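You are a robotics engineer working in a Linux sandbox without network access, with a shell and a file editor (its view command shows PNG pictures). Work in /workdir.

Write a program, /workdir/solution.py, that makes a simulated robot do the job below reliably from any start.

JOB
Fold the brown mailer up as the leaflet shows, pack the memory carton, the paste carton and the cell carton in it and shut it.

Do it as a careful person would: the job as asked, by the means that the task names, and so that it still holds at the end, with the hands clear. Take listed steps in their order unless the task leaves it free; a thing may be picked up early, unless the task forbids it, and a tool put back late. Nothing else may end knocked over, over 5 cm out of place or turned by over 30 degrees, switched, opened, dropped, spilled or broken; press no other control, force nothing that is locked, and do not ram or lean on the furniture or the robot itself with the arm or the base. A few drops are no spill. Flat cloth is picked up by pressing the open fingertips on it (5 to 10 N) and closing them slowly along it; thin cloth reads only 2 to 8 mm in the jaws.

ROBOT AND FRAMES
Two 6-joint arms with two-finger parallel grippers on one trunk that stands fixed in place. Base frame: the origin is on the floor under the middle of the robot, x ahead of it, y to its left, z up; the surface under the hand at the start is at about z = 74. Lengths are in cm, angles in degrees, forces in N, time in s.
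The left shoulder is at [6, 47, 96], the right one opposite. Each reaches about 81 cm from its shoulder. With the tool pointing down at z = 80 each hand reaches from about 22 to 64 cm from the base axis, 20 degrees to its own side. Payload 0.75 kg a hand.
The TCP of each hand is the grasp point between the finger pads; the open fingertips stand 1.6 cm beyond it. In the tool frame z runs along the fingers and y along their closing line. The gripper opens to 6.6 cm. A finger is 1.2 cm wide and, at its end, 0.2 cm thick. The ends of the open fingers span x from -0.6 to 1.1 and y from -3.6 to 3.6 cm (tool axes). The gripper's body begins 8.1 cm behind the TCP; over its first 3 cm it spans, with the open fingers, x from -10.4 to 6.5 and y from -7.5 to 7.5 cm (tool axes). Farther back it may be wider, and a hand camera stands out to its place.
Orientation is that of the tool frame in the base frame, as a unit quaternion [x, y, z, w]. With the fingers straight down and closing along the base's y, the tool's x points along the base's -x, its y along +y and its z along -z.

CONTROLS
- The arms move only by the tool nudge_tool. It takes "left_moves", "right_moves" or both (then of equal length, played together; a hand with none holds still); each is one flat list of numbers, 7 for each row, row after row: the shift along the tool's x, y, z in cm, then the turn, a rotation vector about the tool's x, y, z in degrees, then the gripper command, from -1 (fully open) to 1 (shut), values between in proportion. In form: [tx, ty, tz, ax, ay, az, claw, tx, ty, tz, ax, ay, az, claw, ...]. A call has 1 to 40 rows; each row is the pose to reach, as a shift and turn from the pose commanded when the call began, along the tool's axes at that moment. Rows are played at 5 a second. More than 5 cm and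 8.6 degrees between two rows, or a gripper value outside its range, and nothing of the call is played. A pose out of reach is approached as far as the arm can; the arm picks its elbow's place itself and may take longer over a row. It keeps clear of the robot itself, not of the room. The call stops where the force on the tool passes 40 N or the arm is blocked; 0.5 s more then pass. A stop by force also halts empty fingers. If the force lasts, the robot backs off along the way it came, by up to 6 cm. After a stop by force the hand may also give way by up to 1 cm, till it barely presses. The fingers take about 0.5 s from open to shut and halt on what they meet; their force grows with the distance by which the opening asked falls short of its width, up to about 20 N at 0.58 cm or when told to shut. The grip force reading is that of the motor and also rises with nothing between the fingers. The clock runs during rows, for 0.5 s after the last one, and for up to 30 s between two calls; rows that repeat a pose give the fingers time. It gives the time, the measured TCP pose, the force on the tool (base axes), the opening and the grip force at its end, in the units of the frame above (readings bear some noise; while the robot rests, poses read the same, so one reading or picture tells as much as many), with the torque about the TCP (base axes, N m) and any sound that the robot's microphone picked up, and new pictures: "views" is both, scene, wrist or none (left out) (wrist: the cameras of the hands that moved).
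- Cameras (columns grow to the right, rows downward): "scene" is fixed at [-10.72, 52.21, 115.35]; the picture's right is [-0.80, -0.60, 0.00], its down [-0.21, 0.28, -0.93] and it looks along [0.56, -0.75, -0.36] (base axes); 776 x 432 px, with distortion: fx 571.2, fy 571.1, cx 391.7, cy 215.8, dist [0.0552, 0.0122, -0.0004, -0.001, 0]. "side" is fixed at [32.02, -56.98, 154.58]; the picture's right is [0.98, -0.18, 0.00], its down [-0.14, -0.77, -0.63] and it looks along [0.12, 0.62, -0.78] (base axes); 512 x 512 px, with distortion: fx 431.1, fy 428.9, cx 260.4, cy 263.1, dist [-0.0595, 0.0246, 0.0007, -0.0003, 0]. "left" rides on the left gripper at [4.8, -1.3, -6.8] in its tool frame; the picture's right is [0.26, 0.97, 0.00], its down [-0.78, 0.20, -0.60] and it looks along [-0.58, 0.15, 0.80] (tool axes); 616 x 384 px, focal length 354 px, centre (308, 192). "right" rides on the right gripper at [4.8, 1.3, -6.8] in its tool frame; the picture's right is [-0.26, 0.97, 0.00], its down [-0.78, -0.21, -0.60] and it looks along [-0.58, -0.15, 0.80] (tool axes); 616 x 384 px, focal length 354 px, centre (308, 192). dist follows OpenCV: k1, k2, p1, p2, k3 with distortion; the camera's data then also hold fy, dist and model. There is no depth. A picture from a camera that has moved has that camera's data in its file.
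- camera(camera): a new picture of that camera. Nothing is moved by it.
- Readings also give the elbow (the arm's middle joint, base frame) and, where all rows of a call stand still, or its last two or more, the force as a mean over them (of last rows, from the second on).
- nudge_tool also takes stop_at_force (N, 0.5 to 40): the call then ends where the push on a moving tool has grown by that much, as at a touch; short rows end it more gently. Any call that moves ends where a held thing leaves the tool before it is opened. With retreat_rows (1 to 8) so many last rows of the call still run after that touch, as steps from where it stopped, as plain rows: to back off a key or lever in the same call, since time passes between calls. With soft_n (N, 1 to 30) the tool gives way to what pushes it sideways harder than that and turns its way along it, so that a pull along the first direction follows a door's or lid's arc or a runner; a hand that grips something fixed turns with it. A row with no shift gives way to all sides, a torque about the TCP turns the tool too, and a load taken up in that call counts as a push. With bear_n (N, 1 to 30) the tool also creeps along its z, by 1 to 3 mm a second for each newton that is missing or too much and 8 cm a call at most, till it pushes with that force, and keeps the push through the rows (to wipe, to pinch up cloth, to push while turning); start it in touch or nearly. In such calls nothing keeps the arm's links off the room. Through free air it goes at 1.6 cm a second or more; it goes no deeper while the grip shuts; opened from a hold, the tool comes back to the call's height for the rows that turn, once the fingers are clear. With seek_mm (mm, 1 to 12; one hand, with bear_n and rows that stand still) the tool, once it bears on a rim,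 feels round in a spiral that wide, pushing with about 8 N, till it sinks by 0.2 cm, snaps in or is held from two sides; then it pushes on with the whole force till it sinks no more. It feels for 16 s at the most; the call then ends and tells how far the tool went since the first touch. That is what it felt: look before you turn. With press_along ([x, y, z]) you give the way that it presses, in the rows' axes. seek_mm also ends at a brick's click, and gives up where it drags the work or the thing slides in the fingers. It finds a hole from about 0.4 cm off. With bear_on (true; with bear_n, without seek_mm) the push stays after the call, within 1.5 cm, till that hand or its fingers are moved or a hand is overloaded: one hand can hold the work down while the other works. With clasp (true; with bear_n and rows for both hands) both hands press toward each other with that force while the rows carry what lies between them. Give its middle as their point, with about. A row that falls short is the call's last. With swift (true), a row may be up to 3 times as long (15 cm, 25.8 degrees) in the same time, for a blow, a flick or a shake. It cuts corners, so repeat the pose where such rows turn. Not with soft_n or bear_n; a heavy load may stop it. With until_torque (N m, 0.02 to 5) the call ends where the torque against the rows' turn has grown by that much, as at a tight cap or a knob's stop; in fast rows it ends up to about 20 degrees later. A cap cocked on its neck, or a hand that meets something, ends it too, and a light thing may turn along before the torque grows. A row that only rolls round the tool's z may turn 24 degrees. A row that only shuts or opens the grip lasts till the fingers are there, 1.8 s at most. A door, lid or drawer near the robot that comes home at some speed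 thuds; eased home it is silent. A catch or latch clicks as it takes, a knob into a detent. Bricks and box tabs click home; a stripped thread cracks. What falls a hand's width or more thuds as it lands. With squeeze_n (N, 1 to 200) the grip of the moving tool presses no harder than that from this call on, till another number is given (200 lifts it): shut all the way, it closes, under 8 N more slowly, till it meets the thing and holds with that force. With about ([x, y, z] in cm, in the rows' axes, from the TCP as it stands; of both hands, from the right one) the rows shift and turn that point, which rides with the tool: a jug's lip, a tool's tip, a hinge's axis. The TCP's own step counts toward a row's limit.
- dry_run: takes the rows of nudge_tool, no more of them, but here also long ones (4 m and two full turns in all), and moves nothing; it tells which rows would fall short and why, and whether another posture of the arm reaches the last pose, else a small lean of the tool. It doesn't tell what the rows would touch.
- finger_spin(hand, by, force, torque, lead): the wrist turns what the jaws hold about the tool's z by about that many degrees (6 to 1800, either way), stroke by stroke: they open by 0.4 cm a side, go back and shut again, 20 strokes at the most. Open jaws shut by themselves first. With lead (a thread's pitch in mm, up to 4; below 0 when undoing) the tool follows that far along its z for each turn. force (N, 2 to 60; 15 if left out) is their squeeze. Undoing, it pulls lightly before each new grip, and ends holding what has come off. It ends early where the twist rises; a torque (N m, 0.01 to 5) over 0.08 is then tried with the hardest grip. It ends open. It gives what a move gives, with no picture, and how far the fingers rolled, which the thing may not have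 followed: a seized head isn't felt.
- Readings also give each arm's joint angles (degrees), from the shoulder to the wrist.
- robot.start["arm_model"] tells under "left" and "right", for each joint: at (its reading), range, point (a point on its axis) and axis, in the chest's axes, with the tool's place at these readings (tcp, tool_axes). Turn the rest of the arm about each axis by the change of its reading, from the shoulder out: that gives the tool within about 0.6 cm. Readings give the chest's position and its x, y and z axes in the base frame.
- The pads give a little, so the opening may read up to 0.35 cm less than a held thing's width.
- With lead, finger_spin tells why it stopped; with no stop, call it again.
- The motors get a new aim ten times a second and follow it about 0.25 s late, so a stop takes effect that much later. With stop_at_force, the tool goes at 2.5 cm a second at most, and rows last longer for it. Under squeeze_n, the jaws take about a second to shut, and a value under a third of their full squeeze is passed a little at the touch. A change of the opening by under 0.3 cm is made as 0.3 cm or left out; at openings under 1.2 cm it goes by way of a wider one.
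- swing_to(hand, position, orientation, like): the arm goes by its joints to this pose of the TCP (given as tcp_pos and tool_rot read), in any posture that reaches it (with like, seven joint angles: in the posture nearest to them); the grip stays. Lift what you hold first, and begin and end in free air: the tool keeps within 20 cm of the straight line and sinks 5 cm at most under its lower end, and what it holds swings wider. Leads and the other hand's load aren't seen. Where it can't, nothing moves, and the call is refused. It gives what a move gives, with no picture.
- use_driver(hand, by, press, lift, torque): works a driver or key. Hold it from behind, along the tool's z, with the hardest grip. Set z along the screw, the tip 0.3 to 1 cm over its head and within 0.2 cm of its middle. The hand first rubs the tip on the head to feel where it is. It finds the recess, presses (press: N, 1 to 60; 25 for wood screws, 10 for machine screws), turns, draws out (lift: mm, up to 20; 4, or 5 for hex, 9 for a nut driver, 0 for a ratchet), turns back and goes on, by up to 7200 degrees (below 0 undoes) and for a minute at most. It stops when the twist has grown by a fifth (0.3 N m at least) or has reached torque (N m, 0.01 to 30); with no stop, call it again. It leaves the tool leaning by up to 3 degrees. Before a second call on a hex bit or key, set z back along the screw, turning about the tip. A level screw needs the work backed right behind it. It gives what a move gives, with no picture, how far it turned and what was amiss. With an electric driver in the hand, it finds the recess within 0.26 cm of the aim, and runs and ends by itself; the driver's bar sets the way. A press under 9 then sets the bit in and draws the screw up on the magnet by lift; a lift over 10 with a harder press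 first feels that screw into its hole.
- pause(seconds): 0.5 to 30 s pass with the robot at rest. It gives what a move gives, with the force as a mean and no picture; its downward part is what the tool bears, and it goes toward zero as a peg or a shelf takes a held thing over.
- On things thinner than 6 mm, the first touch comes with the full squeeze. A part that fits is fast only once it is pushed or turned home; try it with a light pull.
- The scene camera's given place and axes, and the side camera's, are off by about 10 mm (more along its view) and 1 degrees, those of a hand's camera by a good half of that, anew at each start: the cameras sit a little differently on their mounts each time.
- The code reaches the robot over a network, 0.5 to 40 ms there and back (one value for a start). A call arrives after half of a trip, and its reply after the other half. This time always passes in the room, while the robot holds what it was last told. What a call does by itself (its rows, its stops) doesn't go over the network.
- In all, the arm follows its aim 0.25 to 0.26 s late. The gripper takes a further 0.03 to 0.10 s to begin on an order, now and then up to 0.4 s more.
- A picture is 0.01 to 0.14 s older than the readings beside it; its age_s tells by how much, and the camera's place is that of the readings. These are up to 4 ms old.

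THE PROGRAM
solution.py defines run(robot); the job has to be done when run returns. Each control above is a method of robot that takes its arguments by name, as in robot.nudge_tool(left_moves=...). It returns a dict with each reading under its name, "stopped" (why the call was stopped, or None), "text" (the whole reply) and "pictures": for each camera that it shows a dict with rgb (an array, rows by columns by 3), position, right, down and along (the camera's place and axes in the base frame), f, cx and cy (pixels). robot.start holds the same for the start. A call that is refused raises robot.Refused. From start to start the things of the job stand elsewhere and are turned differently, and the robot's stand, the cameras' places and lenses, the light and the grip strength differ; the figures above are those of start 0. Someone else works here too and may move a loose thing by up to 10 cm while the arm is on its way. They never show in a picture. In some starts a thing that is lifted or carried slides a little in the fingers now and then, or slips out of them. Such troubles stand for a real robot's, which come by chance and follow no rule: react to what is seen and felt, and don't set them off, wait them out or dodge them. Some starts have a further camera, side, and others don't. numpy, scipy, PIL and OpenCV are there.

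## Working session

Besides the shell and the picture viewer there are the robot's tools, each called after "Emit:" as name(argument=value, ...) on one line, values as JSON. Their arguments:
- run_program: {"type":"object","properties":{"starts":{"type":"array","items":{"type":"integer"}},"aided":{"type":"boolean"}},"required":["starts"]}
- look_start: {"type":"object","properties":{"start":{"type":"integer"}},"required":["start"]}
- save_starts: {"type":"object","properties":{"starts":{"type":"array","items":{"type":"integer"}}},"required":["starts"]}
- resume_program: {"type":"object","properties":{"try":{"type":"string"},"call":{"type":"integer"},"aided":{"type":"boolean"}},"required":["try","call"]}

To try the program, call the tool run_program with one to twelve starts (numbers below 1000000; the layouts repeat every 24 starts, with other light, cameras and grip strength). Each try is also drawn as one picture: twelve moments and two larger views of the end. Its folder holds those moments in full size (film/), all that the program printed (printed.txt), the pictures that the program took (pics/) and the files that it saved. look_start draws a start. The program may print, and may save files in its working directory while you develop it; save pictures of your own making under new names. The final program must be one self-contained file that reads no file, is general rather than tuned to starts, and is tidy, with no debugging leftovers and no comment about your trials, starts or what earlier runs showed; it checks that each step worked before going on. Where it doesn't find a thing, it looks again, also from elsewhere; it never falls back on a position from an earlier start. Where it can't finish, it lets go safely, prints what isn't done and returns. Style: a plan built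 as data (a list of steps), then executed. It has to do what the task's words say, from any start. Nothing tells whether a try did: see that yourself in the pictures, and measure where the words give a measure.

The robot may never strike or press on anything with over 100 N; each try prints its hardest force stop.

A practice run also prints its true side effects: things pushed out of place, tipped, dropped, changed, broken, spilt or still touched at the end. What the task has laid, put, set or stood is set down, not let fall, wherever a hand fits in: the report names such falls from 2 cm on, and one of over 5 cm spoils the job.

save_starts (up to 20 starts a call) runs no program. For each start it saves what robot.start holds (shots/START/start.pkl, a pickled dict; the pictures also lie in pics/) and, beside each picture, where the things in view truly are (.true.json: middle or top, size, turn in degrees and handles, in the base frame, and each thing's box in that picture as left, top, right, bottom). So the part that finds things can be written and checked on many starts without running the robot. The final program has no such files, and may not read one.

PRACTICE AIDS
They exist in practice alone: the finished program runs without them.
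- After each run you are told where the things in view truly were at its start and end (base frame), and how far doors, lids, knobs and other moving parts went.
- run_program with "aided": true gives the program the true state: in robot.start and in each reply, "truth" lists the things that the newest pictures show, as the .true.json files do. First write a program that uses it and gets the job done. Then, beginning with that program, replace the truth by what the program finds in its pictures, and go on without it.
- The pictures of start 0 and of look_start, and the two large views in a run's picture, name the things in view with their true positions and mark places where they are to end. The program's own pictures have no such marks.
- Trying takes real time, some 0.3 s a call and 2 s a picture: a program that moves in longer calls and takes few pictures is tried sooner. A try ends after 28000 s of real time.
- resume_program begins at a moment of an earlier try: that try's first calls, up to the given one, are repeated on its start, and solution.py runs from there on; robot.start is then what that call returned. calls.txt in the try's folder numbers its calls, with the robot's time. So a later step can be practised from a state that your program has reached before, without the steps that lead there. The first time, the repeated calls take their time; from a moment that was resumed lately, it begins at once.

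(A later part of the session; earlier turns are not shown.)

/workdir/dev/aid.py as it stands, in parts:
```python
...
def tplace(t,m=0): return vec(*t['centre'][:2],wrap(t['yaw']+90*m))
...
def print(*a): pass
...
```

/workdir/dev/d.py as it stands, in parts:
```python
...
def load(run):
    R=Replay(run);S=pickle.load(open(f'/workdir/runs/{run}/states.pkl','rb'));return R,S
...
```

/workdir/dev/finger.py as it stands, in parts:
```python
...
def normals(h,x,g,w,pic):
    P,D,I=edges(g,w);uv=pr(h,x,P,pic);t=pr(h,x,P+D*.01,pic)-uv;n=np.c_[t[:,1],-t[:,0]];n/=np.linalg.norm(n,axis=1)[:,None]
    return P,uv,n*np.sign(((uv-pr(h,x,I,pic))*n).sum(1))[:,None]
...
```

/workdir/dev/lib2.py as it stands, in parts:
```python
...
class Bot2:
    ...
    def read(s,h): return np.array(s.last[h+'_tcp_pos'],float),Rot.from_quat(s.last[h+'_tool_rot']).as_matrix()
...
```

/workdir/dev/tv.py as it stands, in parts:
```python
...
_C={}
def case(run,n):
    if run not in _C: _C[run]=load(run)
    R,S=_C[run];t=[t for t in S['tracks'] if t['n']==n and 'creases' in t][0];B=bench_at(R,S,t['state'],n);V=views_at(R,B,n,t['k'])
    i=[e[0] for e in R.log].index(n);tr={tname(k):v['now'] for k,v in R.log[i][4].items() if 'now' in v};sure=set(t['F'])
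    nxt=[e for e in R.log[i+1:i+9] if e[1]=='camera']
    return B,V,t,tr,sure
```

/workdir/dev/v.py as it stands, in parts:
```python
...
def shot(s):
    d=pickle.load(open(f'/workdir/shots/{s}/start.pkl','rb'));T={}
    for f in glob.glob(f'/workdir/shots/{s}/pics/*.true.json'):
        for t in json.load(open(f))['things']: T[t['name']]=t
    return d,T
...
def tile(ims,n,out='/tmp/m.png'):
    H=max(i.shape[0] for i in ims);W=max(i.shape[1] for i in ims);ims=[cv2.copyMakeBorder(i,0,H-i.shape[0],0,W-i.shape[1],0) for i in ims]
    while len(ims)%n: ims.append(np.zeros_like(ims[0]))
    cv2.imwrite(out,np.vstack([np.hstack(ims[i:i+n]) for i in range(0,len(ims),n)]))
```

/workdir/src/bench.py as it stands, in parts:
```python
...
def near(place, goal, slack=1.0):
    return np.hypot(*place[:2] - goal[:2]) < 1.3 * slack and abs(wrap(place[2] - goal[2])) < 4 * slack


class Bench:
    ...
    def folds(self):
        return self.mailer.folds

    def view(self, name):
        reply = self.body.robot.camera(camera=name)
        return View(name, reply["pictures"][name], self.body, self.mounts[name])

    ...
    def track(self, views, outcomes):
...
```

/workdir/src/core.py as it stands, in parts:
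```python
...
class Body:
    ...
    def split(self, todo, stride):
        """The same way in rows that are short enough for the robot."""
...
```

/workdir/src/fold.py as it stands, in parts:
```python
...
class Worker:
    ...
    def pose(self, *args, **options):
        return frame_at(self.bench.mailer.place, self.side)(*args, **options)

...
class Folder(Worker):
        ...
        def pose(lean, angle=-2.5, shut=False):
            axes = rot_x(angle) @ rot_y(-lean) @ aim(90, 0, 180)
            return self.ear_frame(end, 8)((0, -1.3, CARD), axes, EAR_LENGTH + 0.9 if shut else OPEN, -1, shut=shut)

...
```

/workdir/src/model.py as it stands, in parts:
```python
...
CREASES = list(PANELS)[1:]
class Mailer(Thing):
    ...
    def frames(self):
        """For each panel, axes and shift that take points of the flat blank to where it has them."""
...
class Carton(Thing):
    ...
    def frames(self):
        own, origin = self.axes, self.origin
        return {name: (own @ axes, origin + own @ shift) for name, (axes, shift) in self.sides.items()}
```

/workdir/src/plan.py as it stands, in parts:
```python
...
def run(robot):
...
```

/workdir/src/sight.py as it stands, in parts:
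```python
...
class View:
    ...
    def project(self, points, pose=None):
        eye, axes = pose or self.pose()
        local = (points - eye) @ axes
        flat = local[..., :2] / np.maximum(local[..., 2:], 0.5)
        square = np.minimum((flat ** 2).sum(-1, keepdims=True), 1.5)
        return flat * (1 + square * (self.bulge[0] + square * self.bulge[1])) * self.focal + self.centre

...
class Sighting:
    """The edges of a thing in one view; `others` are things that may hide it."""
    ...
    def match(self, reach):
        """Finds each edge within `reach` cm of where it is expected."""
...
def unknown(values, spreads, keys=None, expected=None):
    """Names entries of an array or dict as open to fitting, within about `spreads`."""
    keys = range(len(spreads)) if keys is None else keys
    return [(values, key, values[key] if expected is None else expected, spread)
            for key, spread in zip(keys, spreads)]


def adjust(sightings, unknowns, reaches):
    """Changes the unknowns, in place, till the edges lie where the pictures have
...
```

```bash
cd /workdir && cat src/plan.py; cat dev/aid.py dev/tv.py dev/d.py dev/v.py dev/x.sh dev/lg.sh dev/ed.py dev/sim.py
```

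```text
# ---------------------------------------------------------------- the plan

@dataclass
class Step:
    """`act` is tried till `done` holds; the steps that it needs are seen to before each try."""
    what: str
    act: Callable
    done: Callable
    needs: tuple = ()
    tries: int = 3
    vital: bool = True


def take_stock(bench):
    """Finds the blank and the cartons, learns the robot's errors from them and chooses where to work."""
    views = bench.survey()
    bench.find_mounts(views)
    search(bench.mailer, views, np.arange(24, 68, 2), np.arange(-48, 20, 2), np.arange(0, 360, 10))
    if not bench.calibrate(views, (6, 5, 4, 3, 2, 1.5, 1, 0.7, 0.5, 0.4)):
        raise Failed("the blank isn't in sight")
    for name in CARTONS:
        if not bench.find_carton(name, views):
            raise Failed(f"the {name} carton isn't in sight")
    bench.table, bench.tables = bare_tables(views, bench.mailer, bench.cartons.values())
    bench.flat_place = flat_place(bench)


def measure_up(bench):
    """Learns the robot's errors anew at the place where it will fold."""
    if not bench.calibrate(bench.survey(), (2, 1.5, 1, 0.7, 0.5, 0.4)):
        raise Failed("the blank isn't in sight")


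def make_first(moves):
    move = next(filter(None, moves), None)
    if move is None:
        raise Failed("there is no way to move the carton")
    move()


def in_box(bench, name):
    corners = (bench.cartons[name].gather("corners") - bench.mailer.origin) @ bench.mailer.axes
    return (np.abs(corners) < (WALL_X + 0.5, SIDE_Y, WALL_HEIGHT)).all()


def make_plan(bench):
    folders = {side: Folder(bench, side) for side in SIDES}
    packers = [Packer(bench, side) for side in ("right", "left")]
    left, right, packer = folders["left"], folders["right"], packers[0]

    def folded(*marks):
        """Whether any of the creases, given with an angle each, has passed it."""
        return lambda: any(bench.folds[name] > angle for name, angle in marks)

    hands_off = Step("let go of the mailer", partial(release, bench), lambda: not bench.holder)

    def in_the_way():
        area = ~grown(~work_area(bench), 0.5)
        return [name for name, carton in bench.cartons.items() if (footprint(carton) & area).any()]

    def clear_one():
        area = ~grown(work_area(bench), 0.5)
        make_first(find_move(bench, packers, name, area) for name in in_the_way())

    def placed(goal, slack):
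        """The step that keeps the mailer at the place that `goal` gives."""
        def act():
            if bench.folds["front wall"] < 60:
                steer(bench, goal())
            else:
                folders["left" if bench.mailer.place[1] > WORK[1] + 3 else "right"].drag_box(goal())

        return Step("bring the mailer to its place", act, lambda: near(bench.mailer.place, goal(), slack), (hands_off,), 9)

    at_flat_place, at_box_place = placed(lambda: bench.flat_place, 1.8), placed(lambda: WORK, 1.2)

    def held(folder, way, place=at_box_place):
        return Step("hold the mailer", partial(folder.hold, way), lambda: bench.holder == (folder, way), (place,))

    def steadied(side):
        return held(folders[OTHER[side]], Folder.pinch_wall)

    ears_bent = {end: Step(f"bend up the {end} ear", partial(right.scoop_ear, end),
                           folded((f"right {end} ear", 10), (f"{end} wall", 17)), (hands_off, at_flat_place), 6)
                 for end in ENDS}
    walls_lifted = {end: Step(f"lift the {end} wall", partial(right.lift_wall, end), folded((f"{end} wall", 17)),
                              (ears_bent[end], held(left, Folder.press_floor, at_flat_place)))
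                    for end in ENDS}

    def ear_in(side, end):
        return Step(f"fold the {side} {end} ear in", partial(folders[side].fold_ear, end),
                    folded((f"{side} {end} ear", 76), (f"{side} outer wall", 15)), (steadied(side),))

    def side_wall(side):
        folder, outer = folders[side], f"{side} outer wall"
        lifted = Step(f"lift the {side} side", folder.lift_side, folded((outer, 18)), (steadied(side),))
        upright = Step("set the back wall upright", partial(folder.sweep_back, 92, 3),
                       folded(("back wall", 82)), (steadied(side),), tries=1, vital=False)
        rolled = Step(f"roll the {side} side wall over", folder.roll_side,
                      lambda: bench.folds[outer] > 80 and bench.folds[f"{side} wall top"] > 50,
                      (lifted, upright, steadied(side)))
        return Step(f"lock the {side} side wall", folder.seat_side, lambda: side in bench.locked, (rolled,))

    def packing_grip(carton):
        return next(packer.grips(carton, packer.room(carton.name), PACKING_LEANS), None)

    def packed(name):
        carton = bench.cartons[name]

        def bring():
            room = packer.room(name)
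            make_first([find_move(bench, packers, name, within_reach("right", 68),
                                  lambda moved: any(packer.grips(moved, room, PACKING_LEANS, 0.5)))])

        at_hand = Step(f"bring the {name} carton to hand", bring, lambda: packing_grip(carton), (), 6)
        return Step(f"pack the {name} carton", lambda: packer.pack(name, packing_grip(carton)),
                    partial(in_box, bench, name), (hands_off, at_box_place, at_hand), 6)

    side_held = held(left, Folder.press_side, at_flat_place)
    tuck_bent = Step("bend the tuck", right.fold_tuck, folded(("tuck", 40)), (hands_off, at_box_place))
    return [
        Step("find the things", partial(take_stock, bench), lambda: bench.table is not None),
        Step("move the cartons out of the way", clear_one, lambda: not in_the_way(), tries=14),
        placed(lambda: bench.flat_place, 1),
        Step("measure up", partial(measure_up, bench), lambda: len(bench.blanks) > 1),
        *ears_bent.values(),
        *walls_lifted.values(),
        Step("raise the back wall", right.sweep_back, folded(("back wall", 70)), (side_held,)),
        Step("bend the back wall further", right.sweep_back, folded(("back wall", 83)), (side_held,), 1, vital=False),
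        at_box_place,
        Step("raise the front wall", right.sweep_front, folded(("front wall", 74)), (held(left, Folder.press_side),)),
        ear_in("left", "back"), ear_in("left", "front"), ear_in("right", "front"), ear_in("right", "back"),
        side_wall("right"), side_wall("left"),
        *map(packed, CARTONS),
        *(Step(f"bend the {side} wing in", folders[side].fold_wing, folded((f"{side} wing", 88)), (steadied(side),))
          for side in ("right", "left")),
        tuck_bent,
        Step("shut the lid", right.shut_lid, folded(("lid", 85)), (tuck_bent, hands_off)),
    ]


def recover(bench):
    """Lets go of everything, last with the hand that holds the mailer, and looks at what there is."""
    holding, bench.holder = bench.holder and bench.holder[0].side, None
    for side in sorted(SIDES, key=lambda side: side == holding):
        with suppress(Failed):
            Worker(bench, side).let_go()
    if bench.table is not None:
        with suppress(Failed):
            bench.inspect()


def achieve(bench, step):
    """Does a step and what it needs. False if it can't be done."""
    for _ in range(step.tries):
        if step.done():
            return True
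        if not all(achieve(bench, need) for need in step.needs):
            return False
        try:
            if not step.done():
                step.act()
        except Failed as trouble:
            print(f"Trouble with '{step.what}': {trouble}.")
            recover(bench)
    return step.done() or not step.vital


def run(robot):
    bench = Bench(robot)
    plan = make_plan(bench)
    for index, step in enumerate(plan):
        if not achieve(bench, step):
            recover(bench)
            print("Not done:", "; ".join(later.what for later in plan[index:]))
            return
    print("The mailer is folded, packed and shut.")

# ---- dev: logging, truth override, resume
import builtins
AID=globals().get('AID',False);RESUME=globals().get('RESUME');UPTO=globals().get('UPTO');FROM=globals().get('FROM')
STATES={};TRACKS=[];LOGF=open('log.txt','w')
def log(*a): builtins.print(*a,file=LOGF,flush=True)
def short(n): return ''.join(w[0] for w in n.split()).upper().replace('LW','Lw').replace('RW','Rw') if 'wing' in n else ''.join(w[0] for w in n.split()).upper()
def tname(n): return n.replace('lid wing','wing').replace('tuck flap','tuck')
def tplace(t,m=0): return vec(*t['centre'][:2],wrap(t['yaw']+90*m))
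def state(B):
    return pickle.loads(pickle.dumps(dict(mounts=B.mounts,place=B.mailer.place,folds=B.folds,cartons={n:c.place for n,c in B.cartons.items()},
        table=None if B.table is None else np.packbits([B.table,B.tables]),flat=B.flat_place,blanks=[b.place for b in B.blanks],locked=B.locked,clicks=B.body.clicks,
        holder=B.holder and (B.holder[0].side,B.holder[1].__name__),T=B.body.robot.T,
        arms={h:dict(offset=a.offset,shift=a.shift,drift=a.drift,lens=a.lens,command=a.command,read=a.read,width=a.width,force=a.force,goal=dict(a.goal.__dict__)) for h,a in B.body.arms.items()})))
def restore(B,s,folders=None):
    B.mounts=s['mounts'];B.mailer.place[:]=s['place'];B.folds.update(s['folds']);B.flat_place=s['flat'];B.blanks=[Mailer(p) for p in s['blanks']];B.locked=s['locked']
    for n,p in s['cartons'].items(): B.cartons[n].place[:]=p
    if s['table'] is not None: B.table,B.tables=np.unpackbits(s['table'])[:2*CELLS[...,0].size].reshape(2,*CELLS.shape[:2])>0
    for h,d in s['arms'].items(): B.body[h].__dict__.update(d,goal=Hand(**d['goal']))
    B.holder=s['holder'] and (Folder(B,s['holder'][0]),getattr(Folder,s['holder'][1]))
Worker.__eq__=lambda a,b:a.side==b.side
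def fresh(R,k):
    F={}
    for e in R.log[-k:]:
        for t in e[3].get('truth',[]): F[tname(t['name'].replace('brown mailer ',''))]=t
    return F
_track=Bench.track;SAID={}
def track(B,views,outcomes):
    R=B.body.robot;s=state(B);t0=time.process_time();err=None;creases=list(outcomes[0])
    try: _track(B,views,outcomes)
    except Failed as e: err=e
    F=fresh(R,len(views));TRACKS.append(dict(n=R.n,k=len(views),creases=creases,outcomes=outcomes,state=s,F=F,place=B.mailer.place.copy(),folds=dict(B.folds)))
    o=f'  #{R.n} t{B.body.reply["time_s"]:.0f} cpu{time.process_time()-t0:.1f}'
    if 'brown mailer' in F:
        m=F['brown mailer'];p=tplace(m,1);d=B.mailer.place[:3]-p;d[2]=wrap(d[2]);o+=f" M{p.round(1).tolist()} e{d.round(1).tolist()}"+(f" tilt{m['tilt']}" if m['tilt'] else '')
    for n in CREASES:
        if n in F:
            v=F[n]['now'];d=B.folds[n]-v
            if abs(SAID.get(n,0)-v)>2.5 or abs(d)>5 or n in creases: o+=f' {short(n)}={v:.0f}'+(f'({d:+.0f})' if abs(d)>3 else '');SAID[n]=v
            if AID: B.folds[n]=v
        elif n in creases: o+=f' {short(n)}=?({B.folds[n]:.0f})'
    log(o.replace(', ',','),err or '')
    if err and not AID: raise err
Bench.track=track
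_fit=Bench.fit_carton
def fit_carton(B,name,views,*a,**k):
    R=B.body.robot;s=state(B);ok=_fit(B,name,views,*a,**k);t=R.T.get(name+' carton');c=B.cartons[name];o=f'  #{R.n} {name} {ok} {c.place.round(1).tolist()}'
    TRACKS.append(dict(n=R.n,k=len(views),carton=name,state=s,F=fresh(R,len(views)),place=c.place.copy(),a=a,kw=k))
    if t:
        d=np.r_[c.point(0,0,c.size[2]/2)-t['centre'],(c.place[2]-t['yaw']+90)%180-90];o+=f" e{d.round(1).tolist()} tilt{t['tilt']}"
    log(o.replace(', ',','));return ok
Bench.fit_carton=fit_carton
_note=Body.note
def note(b,r):
    _note(b,r);x=[l for l in r['text'].split('\n') if 'hear' in l]
    if x or r['stopped']: log(f'  #{b.robot.n}',*x,str(r['stopped'] or '')[:110])
Body.note=note
_achieve=achieve
def achieve(B,step):
    if not hasattr(step,'raw'):
        step.raw=step.act
        def act():
            R=B.body.robot;STATES[R.n]=dict(state(B),top=B.top);log(f'#{R.n} {step.what}')
            try: step.raw()
            except Failed as e: log(f'  #{R.n} FAILED {e}');raise
        step.act=act
    return _achieve(B,step)
def print(*a): pass
def run(robot):
    R=Rec(robot);first=0
    if RESUME:
        old=pickle.load(open(f'/workdir/runs/{RESUME[0]}/states.pkl','rb'));s=old['states'][RESUME[1]];R.n=RESUME[1];R.T=s['T'];first=s['top']
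        R.start=dict(robot.start,pictures=old['pictures'])
        for h in SIDES:
            a=s['arms'][h];R.start.update({h+'_tcp_pos':a['read'][0],h+'_tool_rot':Rotation.from_matrix(a['read'][1]).as_quat(),h+'_grip_width':a['width'],h+'_wrist_force':a['force']})
        R.start.setdefault('time_s',0)
    B=Bench(R);end='END'
    if RESUME: restore(B,s)
    try:
        if 'job' in globals(): B.top=first;job(B)
        else:
            for B.top,step in enumerate(make_plan(B)):
                if B.top<first: continue
                if step.what==UPTO: STATES[R.n]=dict(state(B),top=B.top);break
                if not achieve(B,step): recover(B);end='NOT DONE '+step.what;break
    except Exception:
        import traceback;end=traceback.format_exc()[-600:]
    finally:
        log(f'#{R.n}',end);builtins.print(end);R.save()
        pickle.dump(dict(states=STATES,tracks=TRACKS,pictures={c:dict(p,rgb=None) for c,p in R.start['pictures'].items()}),open('states.pkl','wb'))
# track viewer / evaluator
exec(open('/workdir/dev/d.py').read().split("if __name__")[0])
_C={}
def case(run,n):
    if run not in _C: _C[run]=load(run)
    R,S=_C[run];t=[t for t in S['tracks'] if t['n']==n and 'creases' in t][0];B=bench_at(R,S,t['state'],n);V=views_at(R,B,n,t['k'])
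    i=[e[0] for e in R.log].index(n);tr={tname(k):v['now'] for k,v in R.log[i][4].items() if 'now' in v};sure=set(t['F'])
    nxt=[e for e in R.log[i+1:i+9] if e[1]=='camera']
    return B,V,t,tr,sure
# d.py run from to [side]: per-call details in the mailer's frame
exec(open('/workdir/dev/v.py').read())
_a=open('/workdir/dev/aid.py').read();exec(_a[_a.index('def short'):_a.index('Worker.__eq__')])
def load(run):
    R=Replay(run);S=pickle.load(open(f'/workdir/runs/{run}/states.pkl','rb'));return R,S
def bench_at(R,S,s,n):
    st=dict(R.get(0),pictures=S['pictures'])
    for h in SIDES:
        a=s['arms'][h];st.update({h+'_tcp_pos':a['read'][0],h+'_tool_rot':Rotation.from_matrix(a['read'][1]).as_quat(),h+'_grip_width':a['width'],h+'_wrist_force':a['force']})
    B=Bench(Rb(st));restore(B,pickle.loads(pickle.dumps(s)));return B
def views_at(R,B,n,k):
    i=[e[0] for e in R.log].index(n);V=[]
    for j in range(i-k+1,i+1):
        for c,p in R.get(j)['pictures'].items(): V.append(View(c,p,B.body,B.mounts[c]))
    return V
def details(run,a,b,sides=None):
    R,S=load(run);tr=[t for t in S['tracks'] if 'creases' in t and 'brown mailer' in t['F']];t=min(tr,key=lambda t:abs(t['n']-a));B=bench_at(R,S,t['state'],a)
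    g=np.median([u['place'][:2]-u['F']['brown mailer']['centre'][:2] for u in sorted(tr,key=lambda t:abs(t['n']-a))[:5]],0);said={}
    for n,name,k,e,T in R.log:
        if not a<=n<=b or name=='camera': continue
        m=T['brown mailer'];p=tplace(m,1);o=vec(*p[:2]+g,74);M=rot_z(p[2]);s=f"#{n} M{p[0]:.1f},{p[1]:.1f},{p[2]:.0f}"+(f",t{m['tilt']}" if m['tilt'] else '')
        for c,v in T.items():
            if 'now' in v and abs(said.get(c,0)-v['now'])>1.5: said[c]=v['now'];s+=f" {short(tname(c))}={v['now']:.0f}"
        for h in SIDES:
            if h+'_moves' in k or sides and h[0] in sides:
                A=B.body[h];A.take(e);s+=f" |{h[0]}{len(k.get(h+'_moves',[]))//7} w{A.width:.1f} "+' '.join(str((M.T@(A.now(f).tip-o)).round(1).tolist()).replace(' ','') for f in((1,-1) if A.width>.5 else(0,)))+f" F{(M.T@A.force).round().astype(int).tolist()}".replace(', ',',')
        print(s,*[l for l in e['text'].split('\n') if 'hear' in l],str(e['stopped'] or '')[:60])
if __name__=='__main__' and len(sys.argv)>3 and sys.argv[0].endswith('d.py'): details(sys.argv[1],int(sys.argv[2]),int(sys.argv[3]),*sys.argv[4:])
# offline vision harness
import pickle,json,glob,sys,time,os
for f in('core','model','sight','bench','layout','fold','pack','plan'):
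    if os.path.exists(f'/workdir/src/{f}.py'): exec(compile(open(f'/workdir/src/{f}.py').read(),f,'exec'))
np.set_printoptions(precision=2,suppress=True,linewidth=200)
class Rb:
    def __init__(s,d): s.start=d
def shot(s):
    d=pickle.load(open(f'/workdir/shots/{s}/start.pkl','rb'));T={}
    for f in glob.glob(f'/workdir/shots/{s}/pics/*.true.json'):
        for t in json.load(open(f))['things']: T[t['name']]=t
    return d,T
class Replay:
    "gives back the recorded replies in order"
    class Refused(Exception): pass
    def __init__(s,run): s.log=pickle.load(open(glob.glob(f'/workdir/runs/{run}/rec.pkl')[0],'rb'));s.i=0;s.start=s.get(0)
    def get(s,i):
        n,name,k,e,s.T=s.log[i];return dict(e,pictures={c:dict(p,rgb=cv2.imdecode(p['rgb'],1)) for c,p in e['pictures'].items()})
    def __getattr__(s,name):
        if name.startswith('__'): raise AttributeError(name)
        def call(**k):
            s.i+=1;assert s.log[s.i][1]==name,(s.i,name,s.log[s.i][1]);return s.get(s.i)
        return call
def true_place(T,n='brown mailer'): t=T[n];return vec(*t['centre'][:2],t['yaw']+90*(n=='brown mailer'))
def overlay(*S,scale=1):
    v=S[0].view;im=v.picture['rgb'][:,:,::-1].copy();im[v.masked]=im[v.masked]*.7+(40,0,40)
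    im=cv2.resize(im,None,fx=scale,fy=scale,interpolation=cv2.INTER_CUBIC if scale>1 else cv2.INTER_AREA)
    for s in S:
        vt=s.votes()
        for p,k,o,st in zip(s.pixels,vt,s.outer,s.strength):
            if np.abs(p).max()<3000: cv2.circle(im,tuple(((p+.5)*scale).astype(int)),1 if scale<=1 else 2,(255,0,0) if np.isnan(st) else ((0,255,0) if o else (0,255,255)) if k>0 else (0,0,255),-1)
    return im
def tile(ims,n,out='/tmp/m.png'):
    H=max(i.shape[0] for i in ims);W=max(i.shape[1] for i in ims);ims=[cv2.copyMakeBorder(i,0,H-i.shape[0],0,W-i.shape[1],0) for i in ims]
    while len(ims)%n: ims.append(np.zeros_like(ims[0]))
    cv2.imwrite(out,np.vstack([np.hstack(ims[i:i+n]) for i in range(0,len(ims),n)]))
#!/bin/bash
# x.sh [job.py ...]: solution = src/* (+ recorder + jobs)
cd /workdir; cat src/{core,model,sight,bench,layout,fold,pack,plan}.py > solution.py
if [ -n "$1" ]; then cat dev/rec.py "$@" >> solution.py; fi
#!/bin/bash
# lg.sh run_glob [from-call]: compact log
for d in /workdir/runs/$1; do echo "== $(basename $d)"; python3 - "$d/log.txt" "${2:-0}" "${3:-9999}" <<'P'
import sys,re
o='';last=None
for l in open(sys.argv[1]):
    m=re.match(r'\s*#(\d+)',l)
    if m and not int(sys.argv[2])<=int(m[1])<=int(sys.argv[3]): continue
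    l=l.rstrip()
    if l.startswith('#'): o+='\n'+l.replace(' the ',' ').replace('mailer','M')+':';continue
    l=re.sub(r' t\d+ cpu[\d.]+','',l).strip().replace(',0.0,0.0,0.0]',']').replace(' tilt0','').replace(' True','')
    m=re.search(r' M\[(.*?)\] e\[(.*?)\]',l)
    if m:
        p,e=[[float(x) for x in g.split(',')] for g in m.groups()];s=''
        if not last or max(abs(p[0]-last[0][0]),abs(p[1]-last[0][1]),abs(p[2]-last[0][2])/4)>.55: s+=f' M[{m[1]}]';last=[p,last and last[1]]
        if not last[1] or max(abs(e[0]-last[1][0]),abs(e[1]-last[1][1]),abs(e[2])/6)>.25: s+=f' e[{m[2]}]';last[1]=last[1] or e
        l=l.replace(m[0],s)
    if re.fullmatch(r'#\d+',l): continue
    o+=' '+l
print(o.strip())
P
done
def sub(f,a,b,n=1):
    f='/workdir/'+(f if '/' in f else f'src/{f}.py');s=open(f).read();assert s.count(a)==n,(f,a[:60],s.count(a));open(f,'w').write(s.replace(a,b))
def cut(f,a,z,b):
    "replace from a up to (not including) z"
    f='/workdir/'+(f if '/' in f else f'src/{f}.py');s=open(f).read();assert s.count(a)==1,(f,a[:60],s.count(a));i=s.index(a);j=s.index(z,i+1) if z else len(s);open(f,'w').write(s[:i]+b+s[j:])
# kinematic dry run of the whole plan: python3 dev/sim.py [-v] starts...
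exec(open('/workdir/dev/v.py').read())
_c=open('/workdir/dev/clear.py').read();exec(_c[:_c.index('def pdist')])
from scipy.spatial import cKDTree
import inspect as _i,io,contextlib
D=pickle.load(open('/tmp/D.pkl','rb'));VERB='-v' in sys.argv
def where(): return '/'.join(f.function for f in _i.stack(0)[::-1] if f.filename in('fold','pack','plan') and f.function not in('achieve','move','<lambda>','act','hold','swing','press'))
def one(s):
    B,V,T=D[s];B.holder=None;B.locked=set();B.table,B.tables=bare_tables(V,B.mailer,B.cartons.values());B.flat_place=flat_place(B)
    B.blanks=B.blanks[:1] or [B.mailer.at(*B.mailer.place[:3])];out=[];st=dict(rows=0,calls=0,looks=0);seen=set()
    def warn(*a):
        k=(where(),a[0],a[1] if isinstance(a[1],str) else 0)
        if k not in seen: seen.add(k);out.append(f'[{k[0]} '+' '.join(map(str,a))+']')
    def send(b,plan,opt):
        st['rows']+=len(plan)+2.5;st['calls']+=1;free=any(f.function=='swing' for f in _i.stack(0))
        pts=np.vstack([B.mailer.gather('rim'),B.mailer.gather('spread')]);pts=pts[pts[:,2]>74.6]
        names=np.array([n for n in B.mailer.frames()])
        for row in plan[::-2]:
            H={h:row[h][2] if h in row else b[h].goal for h in SIDES}
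            if VERB:
                G={h:gparts(h,H[h]) for h in H};d=cKDTree(np.vstack(list(G['left'].values()))).query(np.vstack(list(G['right'].values())),distance_upper_bound=4)[0].min()
                if d<2.3: warn('ARMS',round(d,1))
            for h in row:
                e=b[h].ease([H[h]])
                if e<0: warn('ease',h,round(e,2))
                if VERB and free and len(pts):
                    d=cKDTree(pts).query(np.vstack(list(G[h].values())))[0].min()
                    if d<.8: warn('near',h,round(d,1))
                if 'Packer' not in where() and not any(k in where() for k in('pack','carry','slide')):
                    c=clearance([H[h]],np.vstack([c.gather('rim') for n,c in B.cartons.items() if not in_box(B,n)]+[np.zeros((1,3))]))
                    if c<.7: warn('carton',h,round(c,1))
        for h,(t,a,g) in plan[-1].items(): b[h].command=b[h].read=(t,a);b[h].goal=g;b[h].width=g.width
        if 'roll_side' in where(): b.clicks+=1
    Body.send=send;Body.wait=lambda b,t:st.update(rows=st['rows']+5*t)
    Bench.view=lambda b,n:st.update(looks=st['looks']+1);Bench.track=lambda b,v,o:b.folds.update(o[0]);Bench.look_at_carton=Bench.look_at_load=lambda b,n,h:b.view(h)
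    Bench.calibrate=lambda b,*a:b.blanks.append(0) or True
    def logged(name):
        f=ORIG[name]
        def g(w,n,*a):
            if not VERB or 1: out.append(f"{w.side[0]}{name}:{n[0]}{a[0]}"+(f'>{a[1].round().astype(int).tolist()}' if len(a)>1 else ''))
            return f(w,n,*a)
        setattr(Packer,name,g)
    for n in ORIG: logged(n)
    t0=time.time();B.stand_by(*SIDES);o=io.StringIO()
    with contextlib.redirect_stdout(o):
        for step in make_plan(B):
            if not achieve(B,step): out.append('FAILED '+step.what);break
    return f"{s} {B.flat_place[:2]} {st['rows']/5:.0f}s {st['calls']}c {st['looks']}p cpu{time.time()-t0:.0f} "+' '.join(out).replace(', ',',')+' '+' | '.join(dict.fromkeys(o.getvalue().splitlines()))
ORIG={n:getattr(Packer,n) for n in('carry','slide','pack')}
from multiprocessing import Pool
S=[a if a[0]=='r' else int(a) for a in sys.argv[1:] if a!='-v'] or [f'r{s}' if s in(0,3,15,21) else s for s in range(24)]
with Pool(min(len(S),os.cpu_count())) as P:
    for r in P.imap(one,S): print(r,flush=True)
```

```bash
cd /workdir
ls runs | tail -30; cat dev/rec.py; cat > /tmp/a.py <<'E'
exec(open('/workdir/dev/tv.py').read())
for d in sorted(glob.glob('/workdir/runs/06[3-6]_*')):
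    if os.path.exists(d+'/states.pkl'):
        S=pickle.load(open(d+'/states.pkl','rb'));T=[t for t in S['tracks'] if 'creases' in t]
        print(os.path.basename(d),len(T),sum(bool(t['creases']) for t in T),'outcomes' in T[0] if T else None,list(S['pictures']))
E
python3 /tmp/a.py
```

```text
047_start20
048_start20
049_start20
050_start20
051_start20
052_start20
053_start20
054_start20
055_start20
056_start20
057_start20
058_start20
059_start20
060_start20
061_start20
062_start0
062_start15
062_start21
062_start3
063_start0
063_start20
063_start3
063_start9
064_start9
065_start9
066_start0
066_start20
066_start22
066_start7
066_start9

# ---- dev recorder
import pickle,time,sys,os
np.set_printoptions(precision=2,suppress=True,linewidth=200)
class Rec:
    def __init__(s,robot):
        s.robot=robot;s.Refused=robot.Refused;s.start=robot.start;s.log=[];s.T={};s.n=0;s.keep('start',{},robot.start)
    def keep(s,name,k,r):
        for t in r.get('truth',[]): s.T[t['name'].replace('brown mailer ','')]=t
        e={a:b for a,b in r.items() if a not in('pictures','arm_model')}
        e['pictures']={c:dict(p,rgb=cv2.imencode('.png',p['rgb'])[1]) for c,p in r.get('pictures',{}).items()}
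        s.log.append((s.n,name,k,e,dict(s.T)));s.last=r
    def __getattr__(s,name):
        if name.startswith('__'): raise AttributeError(name)
        def call(**k):
            r=getattr(s.robot,name)(**k);s.n+=1;s.keep(name,k,r);return r
        return call
    def save(s): pickle.dump(s.log,open('rec.pkl','wb'))
063_start0 40 20 False ['scene', 'right', 'left', 'side']
063_start20 32 15 False ['scene', 'right', 'left', 'side']
063_start3 54 12 False ['scene', 'right', 'left', 'side']
063_start9 13 4 False ['scene', 'right', 'left', 'side']
064_start9 11 0 False ['scene', 'right', 'left', 'side']
065_start9 4 0 False ['scene', 'right', 'left', 'side']
066_start0 61 20 True ['scene', 'right', 'left', 'side']
066_start20 16 7 True ['scene', 'right', 'left', 'side']
066_start22 33 10 True ['scene', 'right', 'left', 'side']
066_start7 33 13 True ['scene', 'right', 'left', 'side']
066_start9 58 22 True ['scene', 'right', 'left', 'side']
```

```bash
cd /workdir && cat > /tmp/a.py <<'E'
exec(open('/workdir/dev/tv.py').read())
import collections
print([s for s in range(24) if 'side' not in shot(s)[0]['pictures']])
print({s:np.round(shot(s)[0]['pictures']['scene']['position']).tolist() for s in range(24)})
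R,S=load('066_start9')
ims=[]
for t in S['tracks']:
    if t.get('creases'): print(t['n'],t['creases'])
E
python3 /tmp/a.py; nproc; free -g
```

```text
[]
{0: [-11.0, 52.0, 115.0], 1: [10.0, 71.0, 106.0], 2: [21.0, 69.0, 116.0], 3: [17.0, -123.0, 120.0], 4: [20.0, -121.0, 125.0], 5: [63.0, 103.0, 127.0], 6: [30.0, 78.0, 109.0], 7: [30.0, -128.0, 133.0], 8: [17.0, -73.0, 125.0], 9: [42.0, 68.0, 125.0], 10: [38.0, 63.0, 109.0], 11: [1.0, -96.0, 126.0], 12: [4.0, -71.0, 123.0], 13: [15.0, -93.0, 125.0], 14: [21.0, -125.0, 119.0], 15: [9.0, 92.0, 124.0], 16: [17.0, 73.0, 115.0], 17: [28.0, -90.0, 110.0], 18: [56.0, -105.0, 122.0], 19: [43.0, -103.0, 107.0], 20: [22.0, -75.0, 114.0], 21: [1.0, 96.0, 129.0], 22: [34.0, -88.0, 123.0], 23: [23.0, 58.0, 104.0]}
129 ['right back ear']
142 ['right front ear']
163 ['back wall', 'right back ear']
175 ['front wall', 'right front ear']
196 ['back wall', 'lid', 'right back ear']
206 ['back wall', 'lid', 'right back ear']
240 ['front wall', 'right front ear']
263 ['left back ear', 'back wall']
274 ['left back ear', 'back wall']
285 ['left back ear', 'back wall']
296 ['left front ear', 'front wall']
332 ['right front ear', 'front wall']
343 ['right back ear', 'back wall']
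354 ['right outer wall']
364 ['back wall', 'lid']
381 ['right outer wall', 'right wall top', 'right inner wall']
404 ['left outer wall']
421 ['left outer wall', 'left wall top', 'left inner wall']
554 ['right wing']
576 ['left wing']
592 ['tuck', 'lid']
606 ['lid', 'tuck']
2
               total        used        free      shared  buff/cache   available
Mem:               3           0           3           0           0           3
Swap:              0           0           0
```

```bash
cd /workdir && cat > /tmp/a.py <<'E'
exec(open('/workdir/dev/tv.py').read())
ims=[]
for n,h in((196,'right'),(240,'right'),(263,'left'),(296,'left'),(332,'right'),(343,'right'),(381,'right'),(554,'right'),(592,'right')):
    B,V,t,tr,sure=case('066_start9',n)
    v=[v for v in V if v.arm is B.body[h]][0]
    ims.append(v.picture['rgb'][::-1,::-1,::-1].copy())
tile(ims,3)
E
python3 /tmp/a.py
```

```text
(no output)
```

View /tmp/m.png

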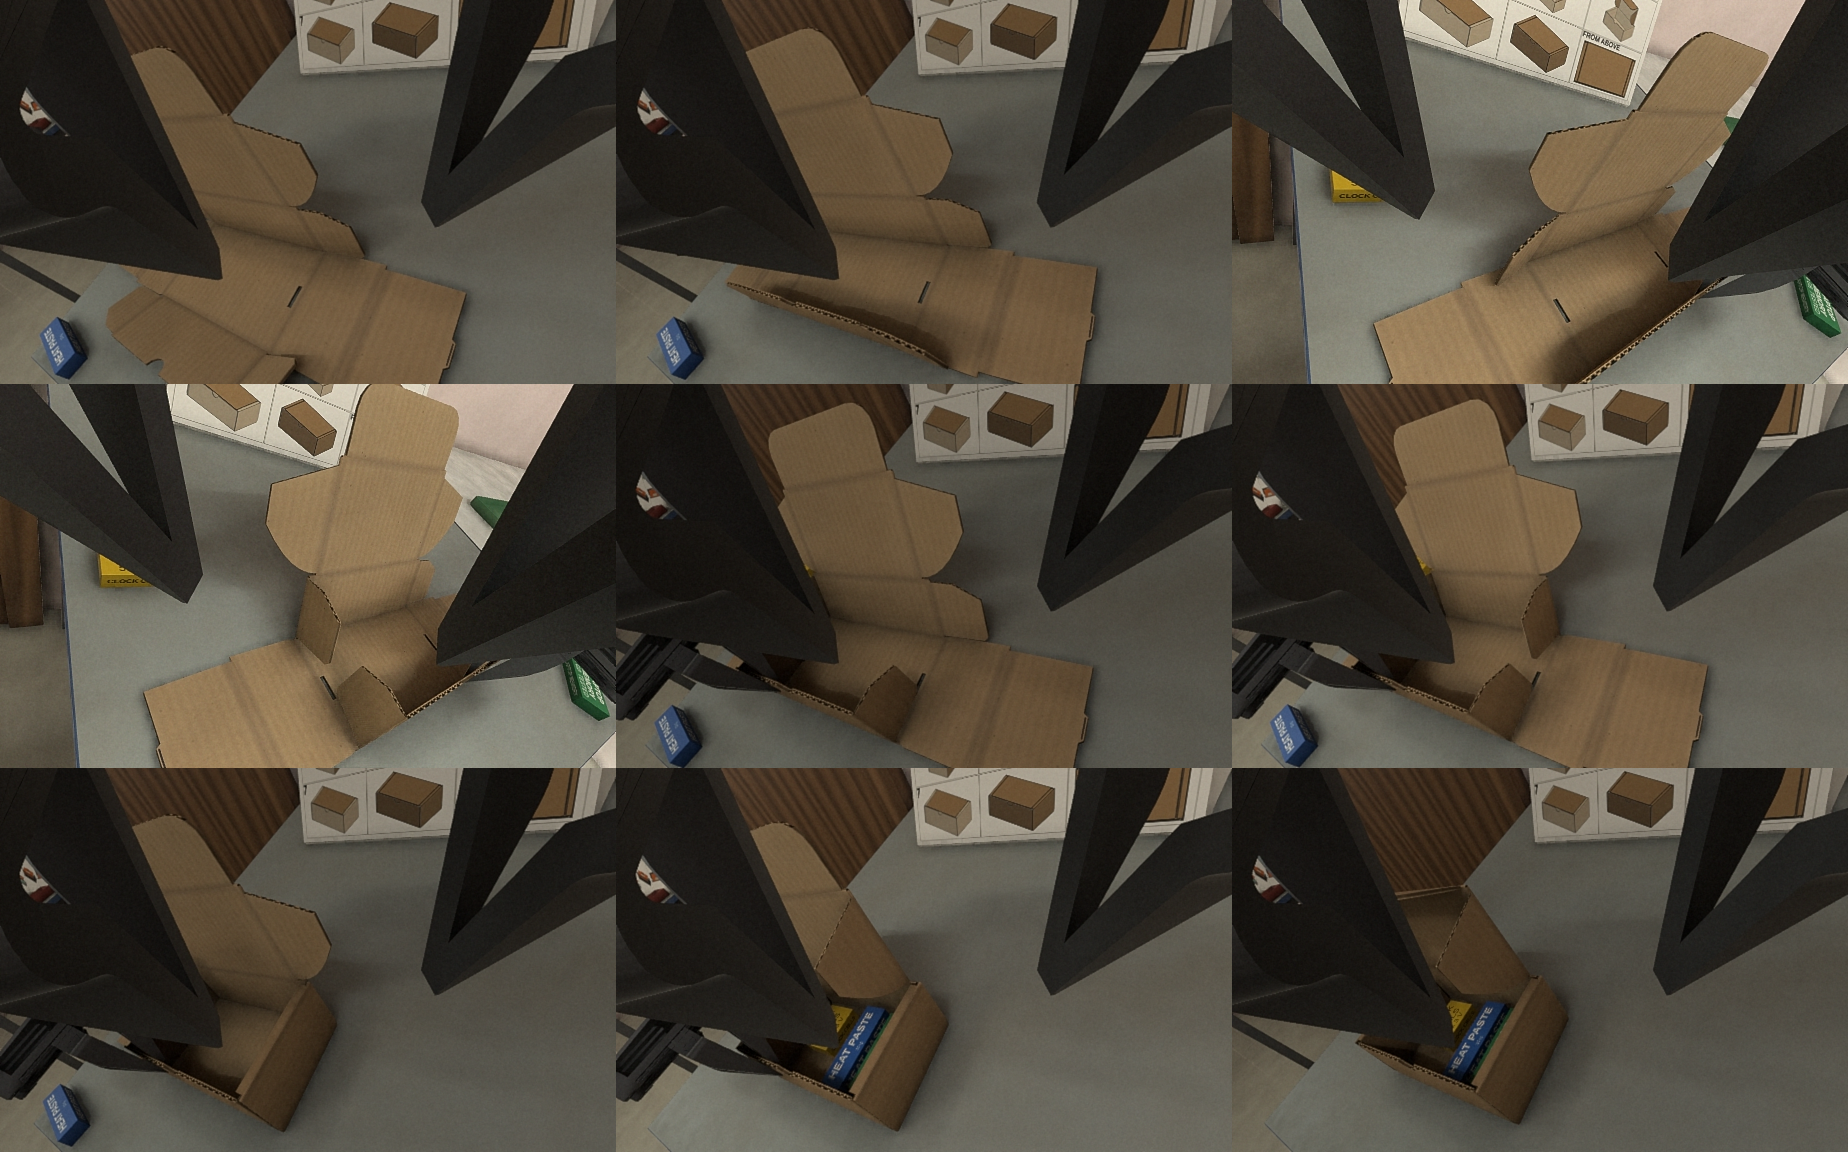

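```bash
cd /workdir && cat > dev/te.py <<'E'
# tracker evaluation on recorded runs: te.py [-s: no side camera] [-a: all tracks] globs
exec(open('/workdir/dev/tv.py').read())
def expect(cs):
    c=cs[0];s=c.split()[0]
    if len(cs)==3 and 'outer' in c: return [dict(zip(cs,a)) for a in((90,88,92),(47,53,44),(25,5,10))]
    return None
def cases(pats,every=False):
    for p in pats:
        for d in sorted(glob.glob('/workdir/runs/'+p)):
            if os.path.exists(d+'/states.pkl'):
                for t in pickle.load(open(d+'/states.pkl','rb'))['tracks']:
                    if 'outcomes' in t and(t['creases'] or every): yield os.path.basename(d),t['n']
def prep(run,n,noside=False):
    for k in list(_C):
        if k!=run: del _C[k]
    B,V,t,tr,sure=case(run,n)
    if noside: V=[v for v in V if v.picture['rgb'].shape[0]!=512]
    for c in CREASES:
        if c in tr and c not in t['creases']: B.folds[c]=tr[c]+np.clip(B.folds[c]-tr[c],-3,3)
    return B,V,t,tr,sure
E
cat > /tmp/a.py <<'E'
exec(open('/workdir/dev/te.py').read())
import cProfile,pstats
B,V,t,tr,sure=prep('066_start9',296)
cProfile.run("B.track(V,t['outcomes'])",'/tmp/prof');pstats.Stats('/tmp/prof').sort_stats('cumtime').print_stats(18)
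E
OMP_NUM_THREADS=1 python3 /tmp/a.py | cut -c1-130
```

```text
Fri Dec 25 06:05:14 2026    /tmp/prof

         542740 function calls in 3.262 seconds

   Ordered by: cumulative time
   List reduced from 163 to 18 due to restriction <18>

   ncalls  tottime  percall  cumtime  percall filename:lineno(function)
        1    0.000    0.000    3.262    3.262 {built-in method builtins.exec}
        1    0.000    0.000    3.262    3.262 <string>:1(<module>)
        1    0.000    0.000    3.261    3.261 bench:136(track)
      208    0.027    0.000    2.472    0.012 sight:143(match)
      176    0.006    0.000    2.120    0.012 sight:162(votes)
       43    0.000    0.000    2.077    0.048 sight:233(agreement)
       43    0.001    0.000    2.077    0.048 {built-in method builtins.sum}
      215    0.001    0.000    2.076    0.010 sight:234(<genexpr>)
        2    0.000    0.000    2.033    1.016 sight:259(scan)
      208    0.065    0.000    1.628    0.008 sight:117(predict)
     1040    0.622    0.001    1.250    0.001 model:71(pierce)
        2    0.017    0.008    1.047    0.524 sight:207(adjust)
     1936    0.280    0.000    0.675    0.000 model:125(frames)
      896    0.009    0.000    0.657    0.001 sight:158(misses)
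     1312    0.138    0.000    0.648    0.000 model:66(gather)
      208    0.004    0.000    0.601    0.003 sight:138(steps)
      416    0.229    0.001    0.596    0.001 sight:89(find_steps)
     1104    0.021    0.000    0.569    0.001 sight:114(points)
```

```bash
cd /workdir && cat > /tmp/curves.py <<'E'
exec(open('/workdir/dev/te.py').read())
from multiprocessing import Pool
def sil(s):
    m=np.zeros(s.tint.shape,np.uint8);pose=s.view.pose()
    for name,(axes,shift) in s.thing.frames().items():
        cv2.fillConvexPoly(m,np.rint(s.view.project(s.thing.faces[name].corners@axes.T+shift,pose).clip(-3e3,3e3)*4).astype(np.int32),1,shift=2)
    return m>0
def parts(s):
    s.match(2*s.doubt);near=np.exp(-(s.place/np.hypot(2,1.5*s.doubt*s.scale))**2)
    return dict(px=s.pixels.astype('f4'),nr=s.normals.astype('f4'),st=s.strength.astype('f4'),near=near.astype('f4'),outer=s.outer,face=s.face.astype('i1'),scale=s.scale.astype('f4'),
        area=np.nansum((s.tint[sil(s)]/0.8).clip(0,1)-.5)/(s.view.focal[0]/np.linalg.norm(s.view.pose()[0]-s.thing.origin))**2)
def one(a):
    B,V,t,tr,sure=prep(*a);m=B.mailer
    for c in CREASES:
        if c in tr: m.folds[c]=tr[c]
    if 'brown mailer' in t['F']: m.place[:3]=tplace(t['F']['brown mailer'],1)
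    S=[Sighting(v,m,B.cartons.values()) for v in V];adjust(S,unknown(m.place,(3,3,10)),(1.5,1,.7,.5))
    out={}
    for c in t['creases'][:2]:
        if c not in sure: continue
        v=m.folds[c];A=np.r_[v,np.arange(0,121,6)];out[c]=(A,[[parts(s) for s in S] for m.folds[c] in A]);m.folds[c]=v
    return a,t['outcomes'],list(B.mounts),B.holder and B.holder[0].side,out
if __name__=='__main__':
    with Pool(2) as P: D=P.map(one,list(cases(['066_*'])),chunksize=6)
    pickle.dump(D,open('/tmp/curves.pkl','wb'));print(len(D))
E
time OMP_NUM_THREADS=1 python3 /tmp/curves.py
cat > /tmp/an.py <<'E'
import pickle,numpy as np,sys
from scipy.spatial import cKDTree
D=pickle.load(open('/tmp/curves.pkl','rb'))
def comp(p,r):
    ok=np.isfinite(p['st']);px=p['px'][ok]
    if not len(px): return np.zeros(5)
    w=1/np.exp(-(((px[:,None]-px)**2).sum(2))/r**2).sum(1) if r else np.ones(len(px))
    f=p['st'][ok].clip(0,2)*p['near'][ok];o=p['outer'][ok]
    return np.array([(w*f)[o].sum(),w[o].sum(),(w*f)[~o].sum(),w[~o].sum(),p['area']])
C={r:[(a,c,A,np.array([[comp(p,r) for p in ps] for ps in P]),cams,oc[0][c]) for a,oc,cams,h,out in D for c,(A,P) in out.items()] for r in(0,4,7,11)}
pickle.dump(C,open('/tmp/C.pkl','wb'))
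E
python3 /tmp/an.py
cat > /tmp/an2.py <<'E'
import pickle,numpy as np,sys
C=pickle.load(open('/tmp/C.pkl','rb'))
def margins(r,w,noside=False,vw=None):
    out=[]
    for a,c,A,X,cams,e in C[r]:
        k=np.array([(0 if n=='side' and noside else (vw or {}).get(n,1)) for n in cams]);s=(X@w)@k;d=abs(A-A[0])
        far=d>13;i=np.flatnonzero(far)[s[far].argmax()];out.append((s[d<7].max()-s[i],a,c,A[0],A[i]))
    return sorted(out,key=lambda o:o[0])
if __name__=='__main__':
  for r in C:
    for w in([1,-1,.5,-.5,0],[1,-1,.5,-.25,0],[1,-1,1,-.7,0],[1,-1,.5,-.5,.5],[1,-1,1,-.7,1],[1,-1,1,-1,2]):
        print(r,w,*[(sum(m[0]<0 for m in M),np.round([m[0] for m in M[:5]],1).tolist()) for M in(margins(r,w),margins(r,w,True))],len(C[r]))
E
python3 /tmp/an2.py
```

```text
72
0 [1, -1, 0.5, -0.5, 0] (np.int64(7), [-7.6, -7.4, -6.3, -4.3, -3.8]) (np.int64(7), [-7.6, -7.4, -6.3, -5.9, -3.8]) 104
0 [1, -1, 0.5, -0.25, 0] (np.int64(7), [-6.1, -6.1, -4.8, -4.6, -4.2]) (np.int64(7), [-9.2, -6.1, -6.1, -4.8, -2.8]) 104
0 [1, -1, 1, -0.7, 0] (np.int64(6), [-8.7, -6.1, -1.9, -1.6, -1.3]) (np.int64(6), [-15.7, -3.7, -2.1, -1.9, -1.3]) 104
0 [1, -1, 0.5, -0.5, 0.5] (np.int64(7), [-7.6, -7.4, -6.3, -4.3, -3.8]) (np.int64(7), [-7.6, -7.4, -6.3, -5.9, -3.8]) 104
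0 [1, -1, 1, -0.7, 1] (np.int64(6), [-8.7, -6.1, -1.9, -1.6, -1.3]) (np.int64(6), [-15.7, -3.7, -2.1, -1.9, -1.3]) 104
0 [1, -1, 1, -1, 2] (np.int64(6), [-8.4, -4.4, -2.8, -2.6, -1.9]) (np.int64(5), [-11.8, -3.1, -2.8, -2.6, -0.7]) 104
4 [1, -1, 0.5, -0.5, 0] (np.int64(4), [-1.3, -1.0, -0.8, -0.8, 0.6]) (np.int64(4), [-2.8, -0.9, -0.7, -0.4, 0.1]) 104
4 [1, -1, 0.5, -0.25, 0] (np.int64(5), [-3.5, -1.2, -1.2, -0.9, -0.8]) (np.int64(6), [-4.6, -1.2, -0.9, -0.9, -0.8]) 104
4 [1, -1, 1, -0.7, 0] (np.int64(4), [-2.2, -2.1, -1.6, -1.0, 1.6]) (np.int64(4), [-4.7, -2.2, -1.6, -1.5, 0.7]) 104
4 [1, -1, 0.5, -0.5, 0.5] (np.int64(4), [-1.0, -1.0, -0.8, -0.5, 0.6]) (np.int64(4), [-2.6, -0.9, -0.7, -0.1, 0.1]) 104
4 [1, -1, 1, -0.7, 1] (np.int64(4), [-2.1, -1.7, -1.6, -1.0, 1.6]) (np.int64(4), [-4.1, -2.2, -1.6, -1.5, 0.7]) 104
4 [1, -1, 1, -1, 2] (np.int64(2), [-1.9, -1.5, 0.6, 1.4, 2.0]) (np.int64(4), [-1.8, -1.4, -0.8, -0.3, 1.4]) 104
7 [1, -1, 0.5, -0.5, 0] (np.int64(4), [-1.2, -0.8, -0.7, -0.3, 0.2]) (np.int64(5), [-1.8, -0.8, -0.6, -0.4, -0.1]) 104
7 [1, -1, 0.5, -0.25, 0] (np.int64(6), [-2.7, -1.7, -1.4, -1.1, -0.9]) (np.int64(8), [-3.1, -1.7, -1.6, -1.3, -1.1]) 104
7 [1, -1, 1, -0.7, 0] (np.int64(4), [-1.9, -1.7, -1.7, -1.4, 0.1]) (np.int64(5), [-2.7, -2.3, -1.9, -1.5, -0.6]) 104
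7 [1, -1, 0.5, -0.5, 0.5] (np.int64(3), [-0.8, -0.8, -0.7, 0.0, 0.2]) (np.int64(4), [-1.4, -0.8, -0.6, -0.2, 0.1]) 104
7 [1, -1, 1, -0.7, 1] (np.int64(4), [-1.9, -1.8, -1.4, -1.0, 0.1]) (np.int64(5), [-2.3, -2.1, -1.9, -1.5, -0.6]) 104
7 [1, -1, 1, -1, 2] (np.int64(2), [-1.6, -1.2, 0.2, 0.4, 0.7]) (np.int64(3), [-1.5, -1.2, -0.6, 0.2, 0.4]) 104
11 [1, -1, 0.5, -0.5, 0] (np.int64(4), [-0.5, -0.4, -0.3, -0.0, 0.1]) (np.int64(6), [-0.8, -0.4, -0.3, -0.3, -0.2]) 104
11 [1, -1, 0.5, -0.25, 0] (np.int64(6), [-1.3, -0.9, -0.6, -0.5, -0.4]) (np.int64(10), [-1.5, -1.4, -0.8, -0.6, -0.6]) 104
11 [1, -1, 1, -0.7, 0] (np.int64(4), [-1.1, -0.6, -0.4, -0.3, 0.1]) (np.int64(5), [-1.1, -1.0, -0.8, -0.8, -0.7]) 104
11 [1, -1, 0.5, -0.5, 0.5] (np.int64(3), [-0.5, -0.3, -0.0, 0.2, 0.2]) (np.int64(5), [-0.4, -0.4, -0.3, -0.2, -0.1]) 104
11 [1, -1, 1, -0.7, 1] (np.int64(3), [-1.1, -0.6, -0.3, 0.2, 0.3]) (np.int64(5), [-1.0, -0.8, -0.8, -0.7, -0.4]) 104
11 [1, -1, 1, -1, 2] (np.int64(2), [-0.9, -0.6, 0.3, 0.4, 0.5]) (np.int64(3), [-0.9, -0.6, -0.0, 0.2, 0.3]) 104
real	1m16.993s
user	2m25.087s
sys	0m1.352s
```

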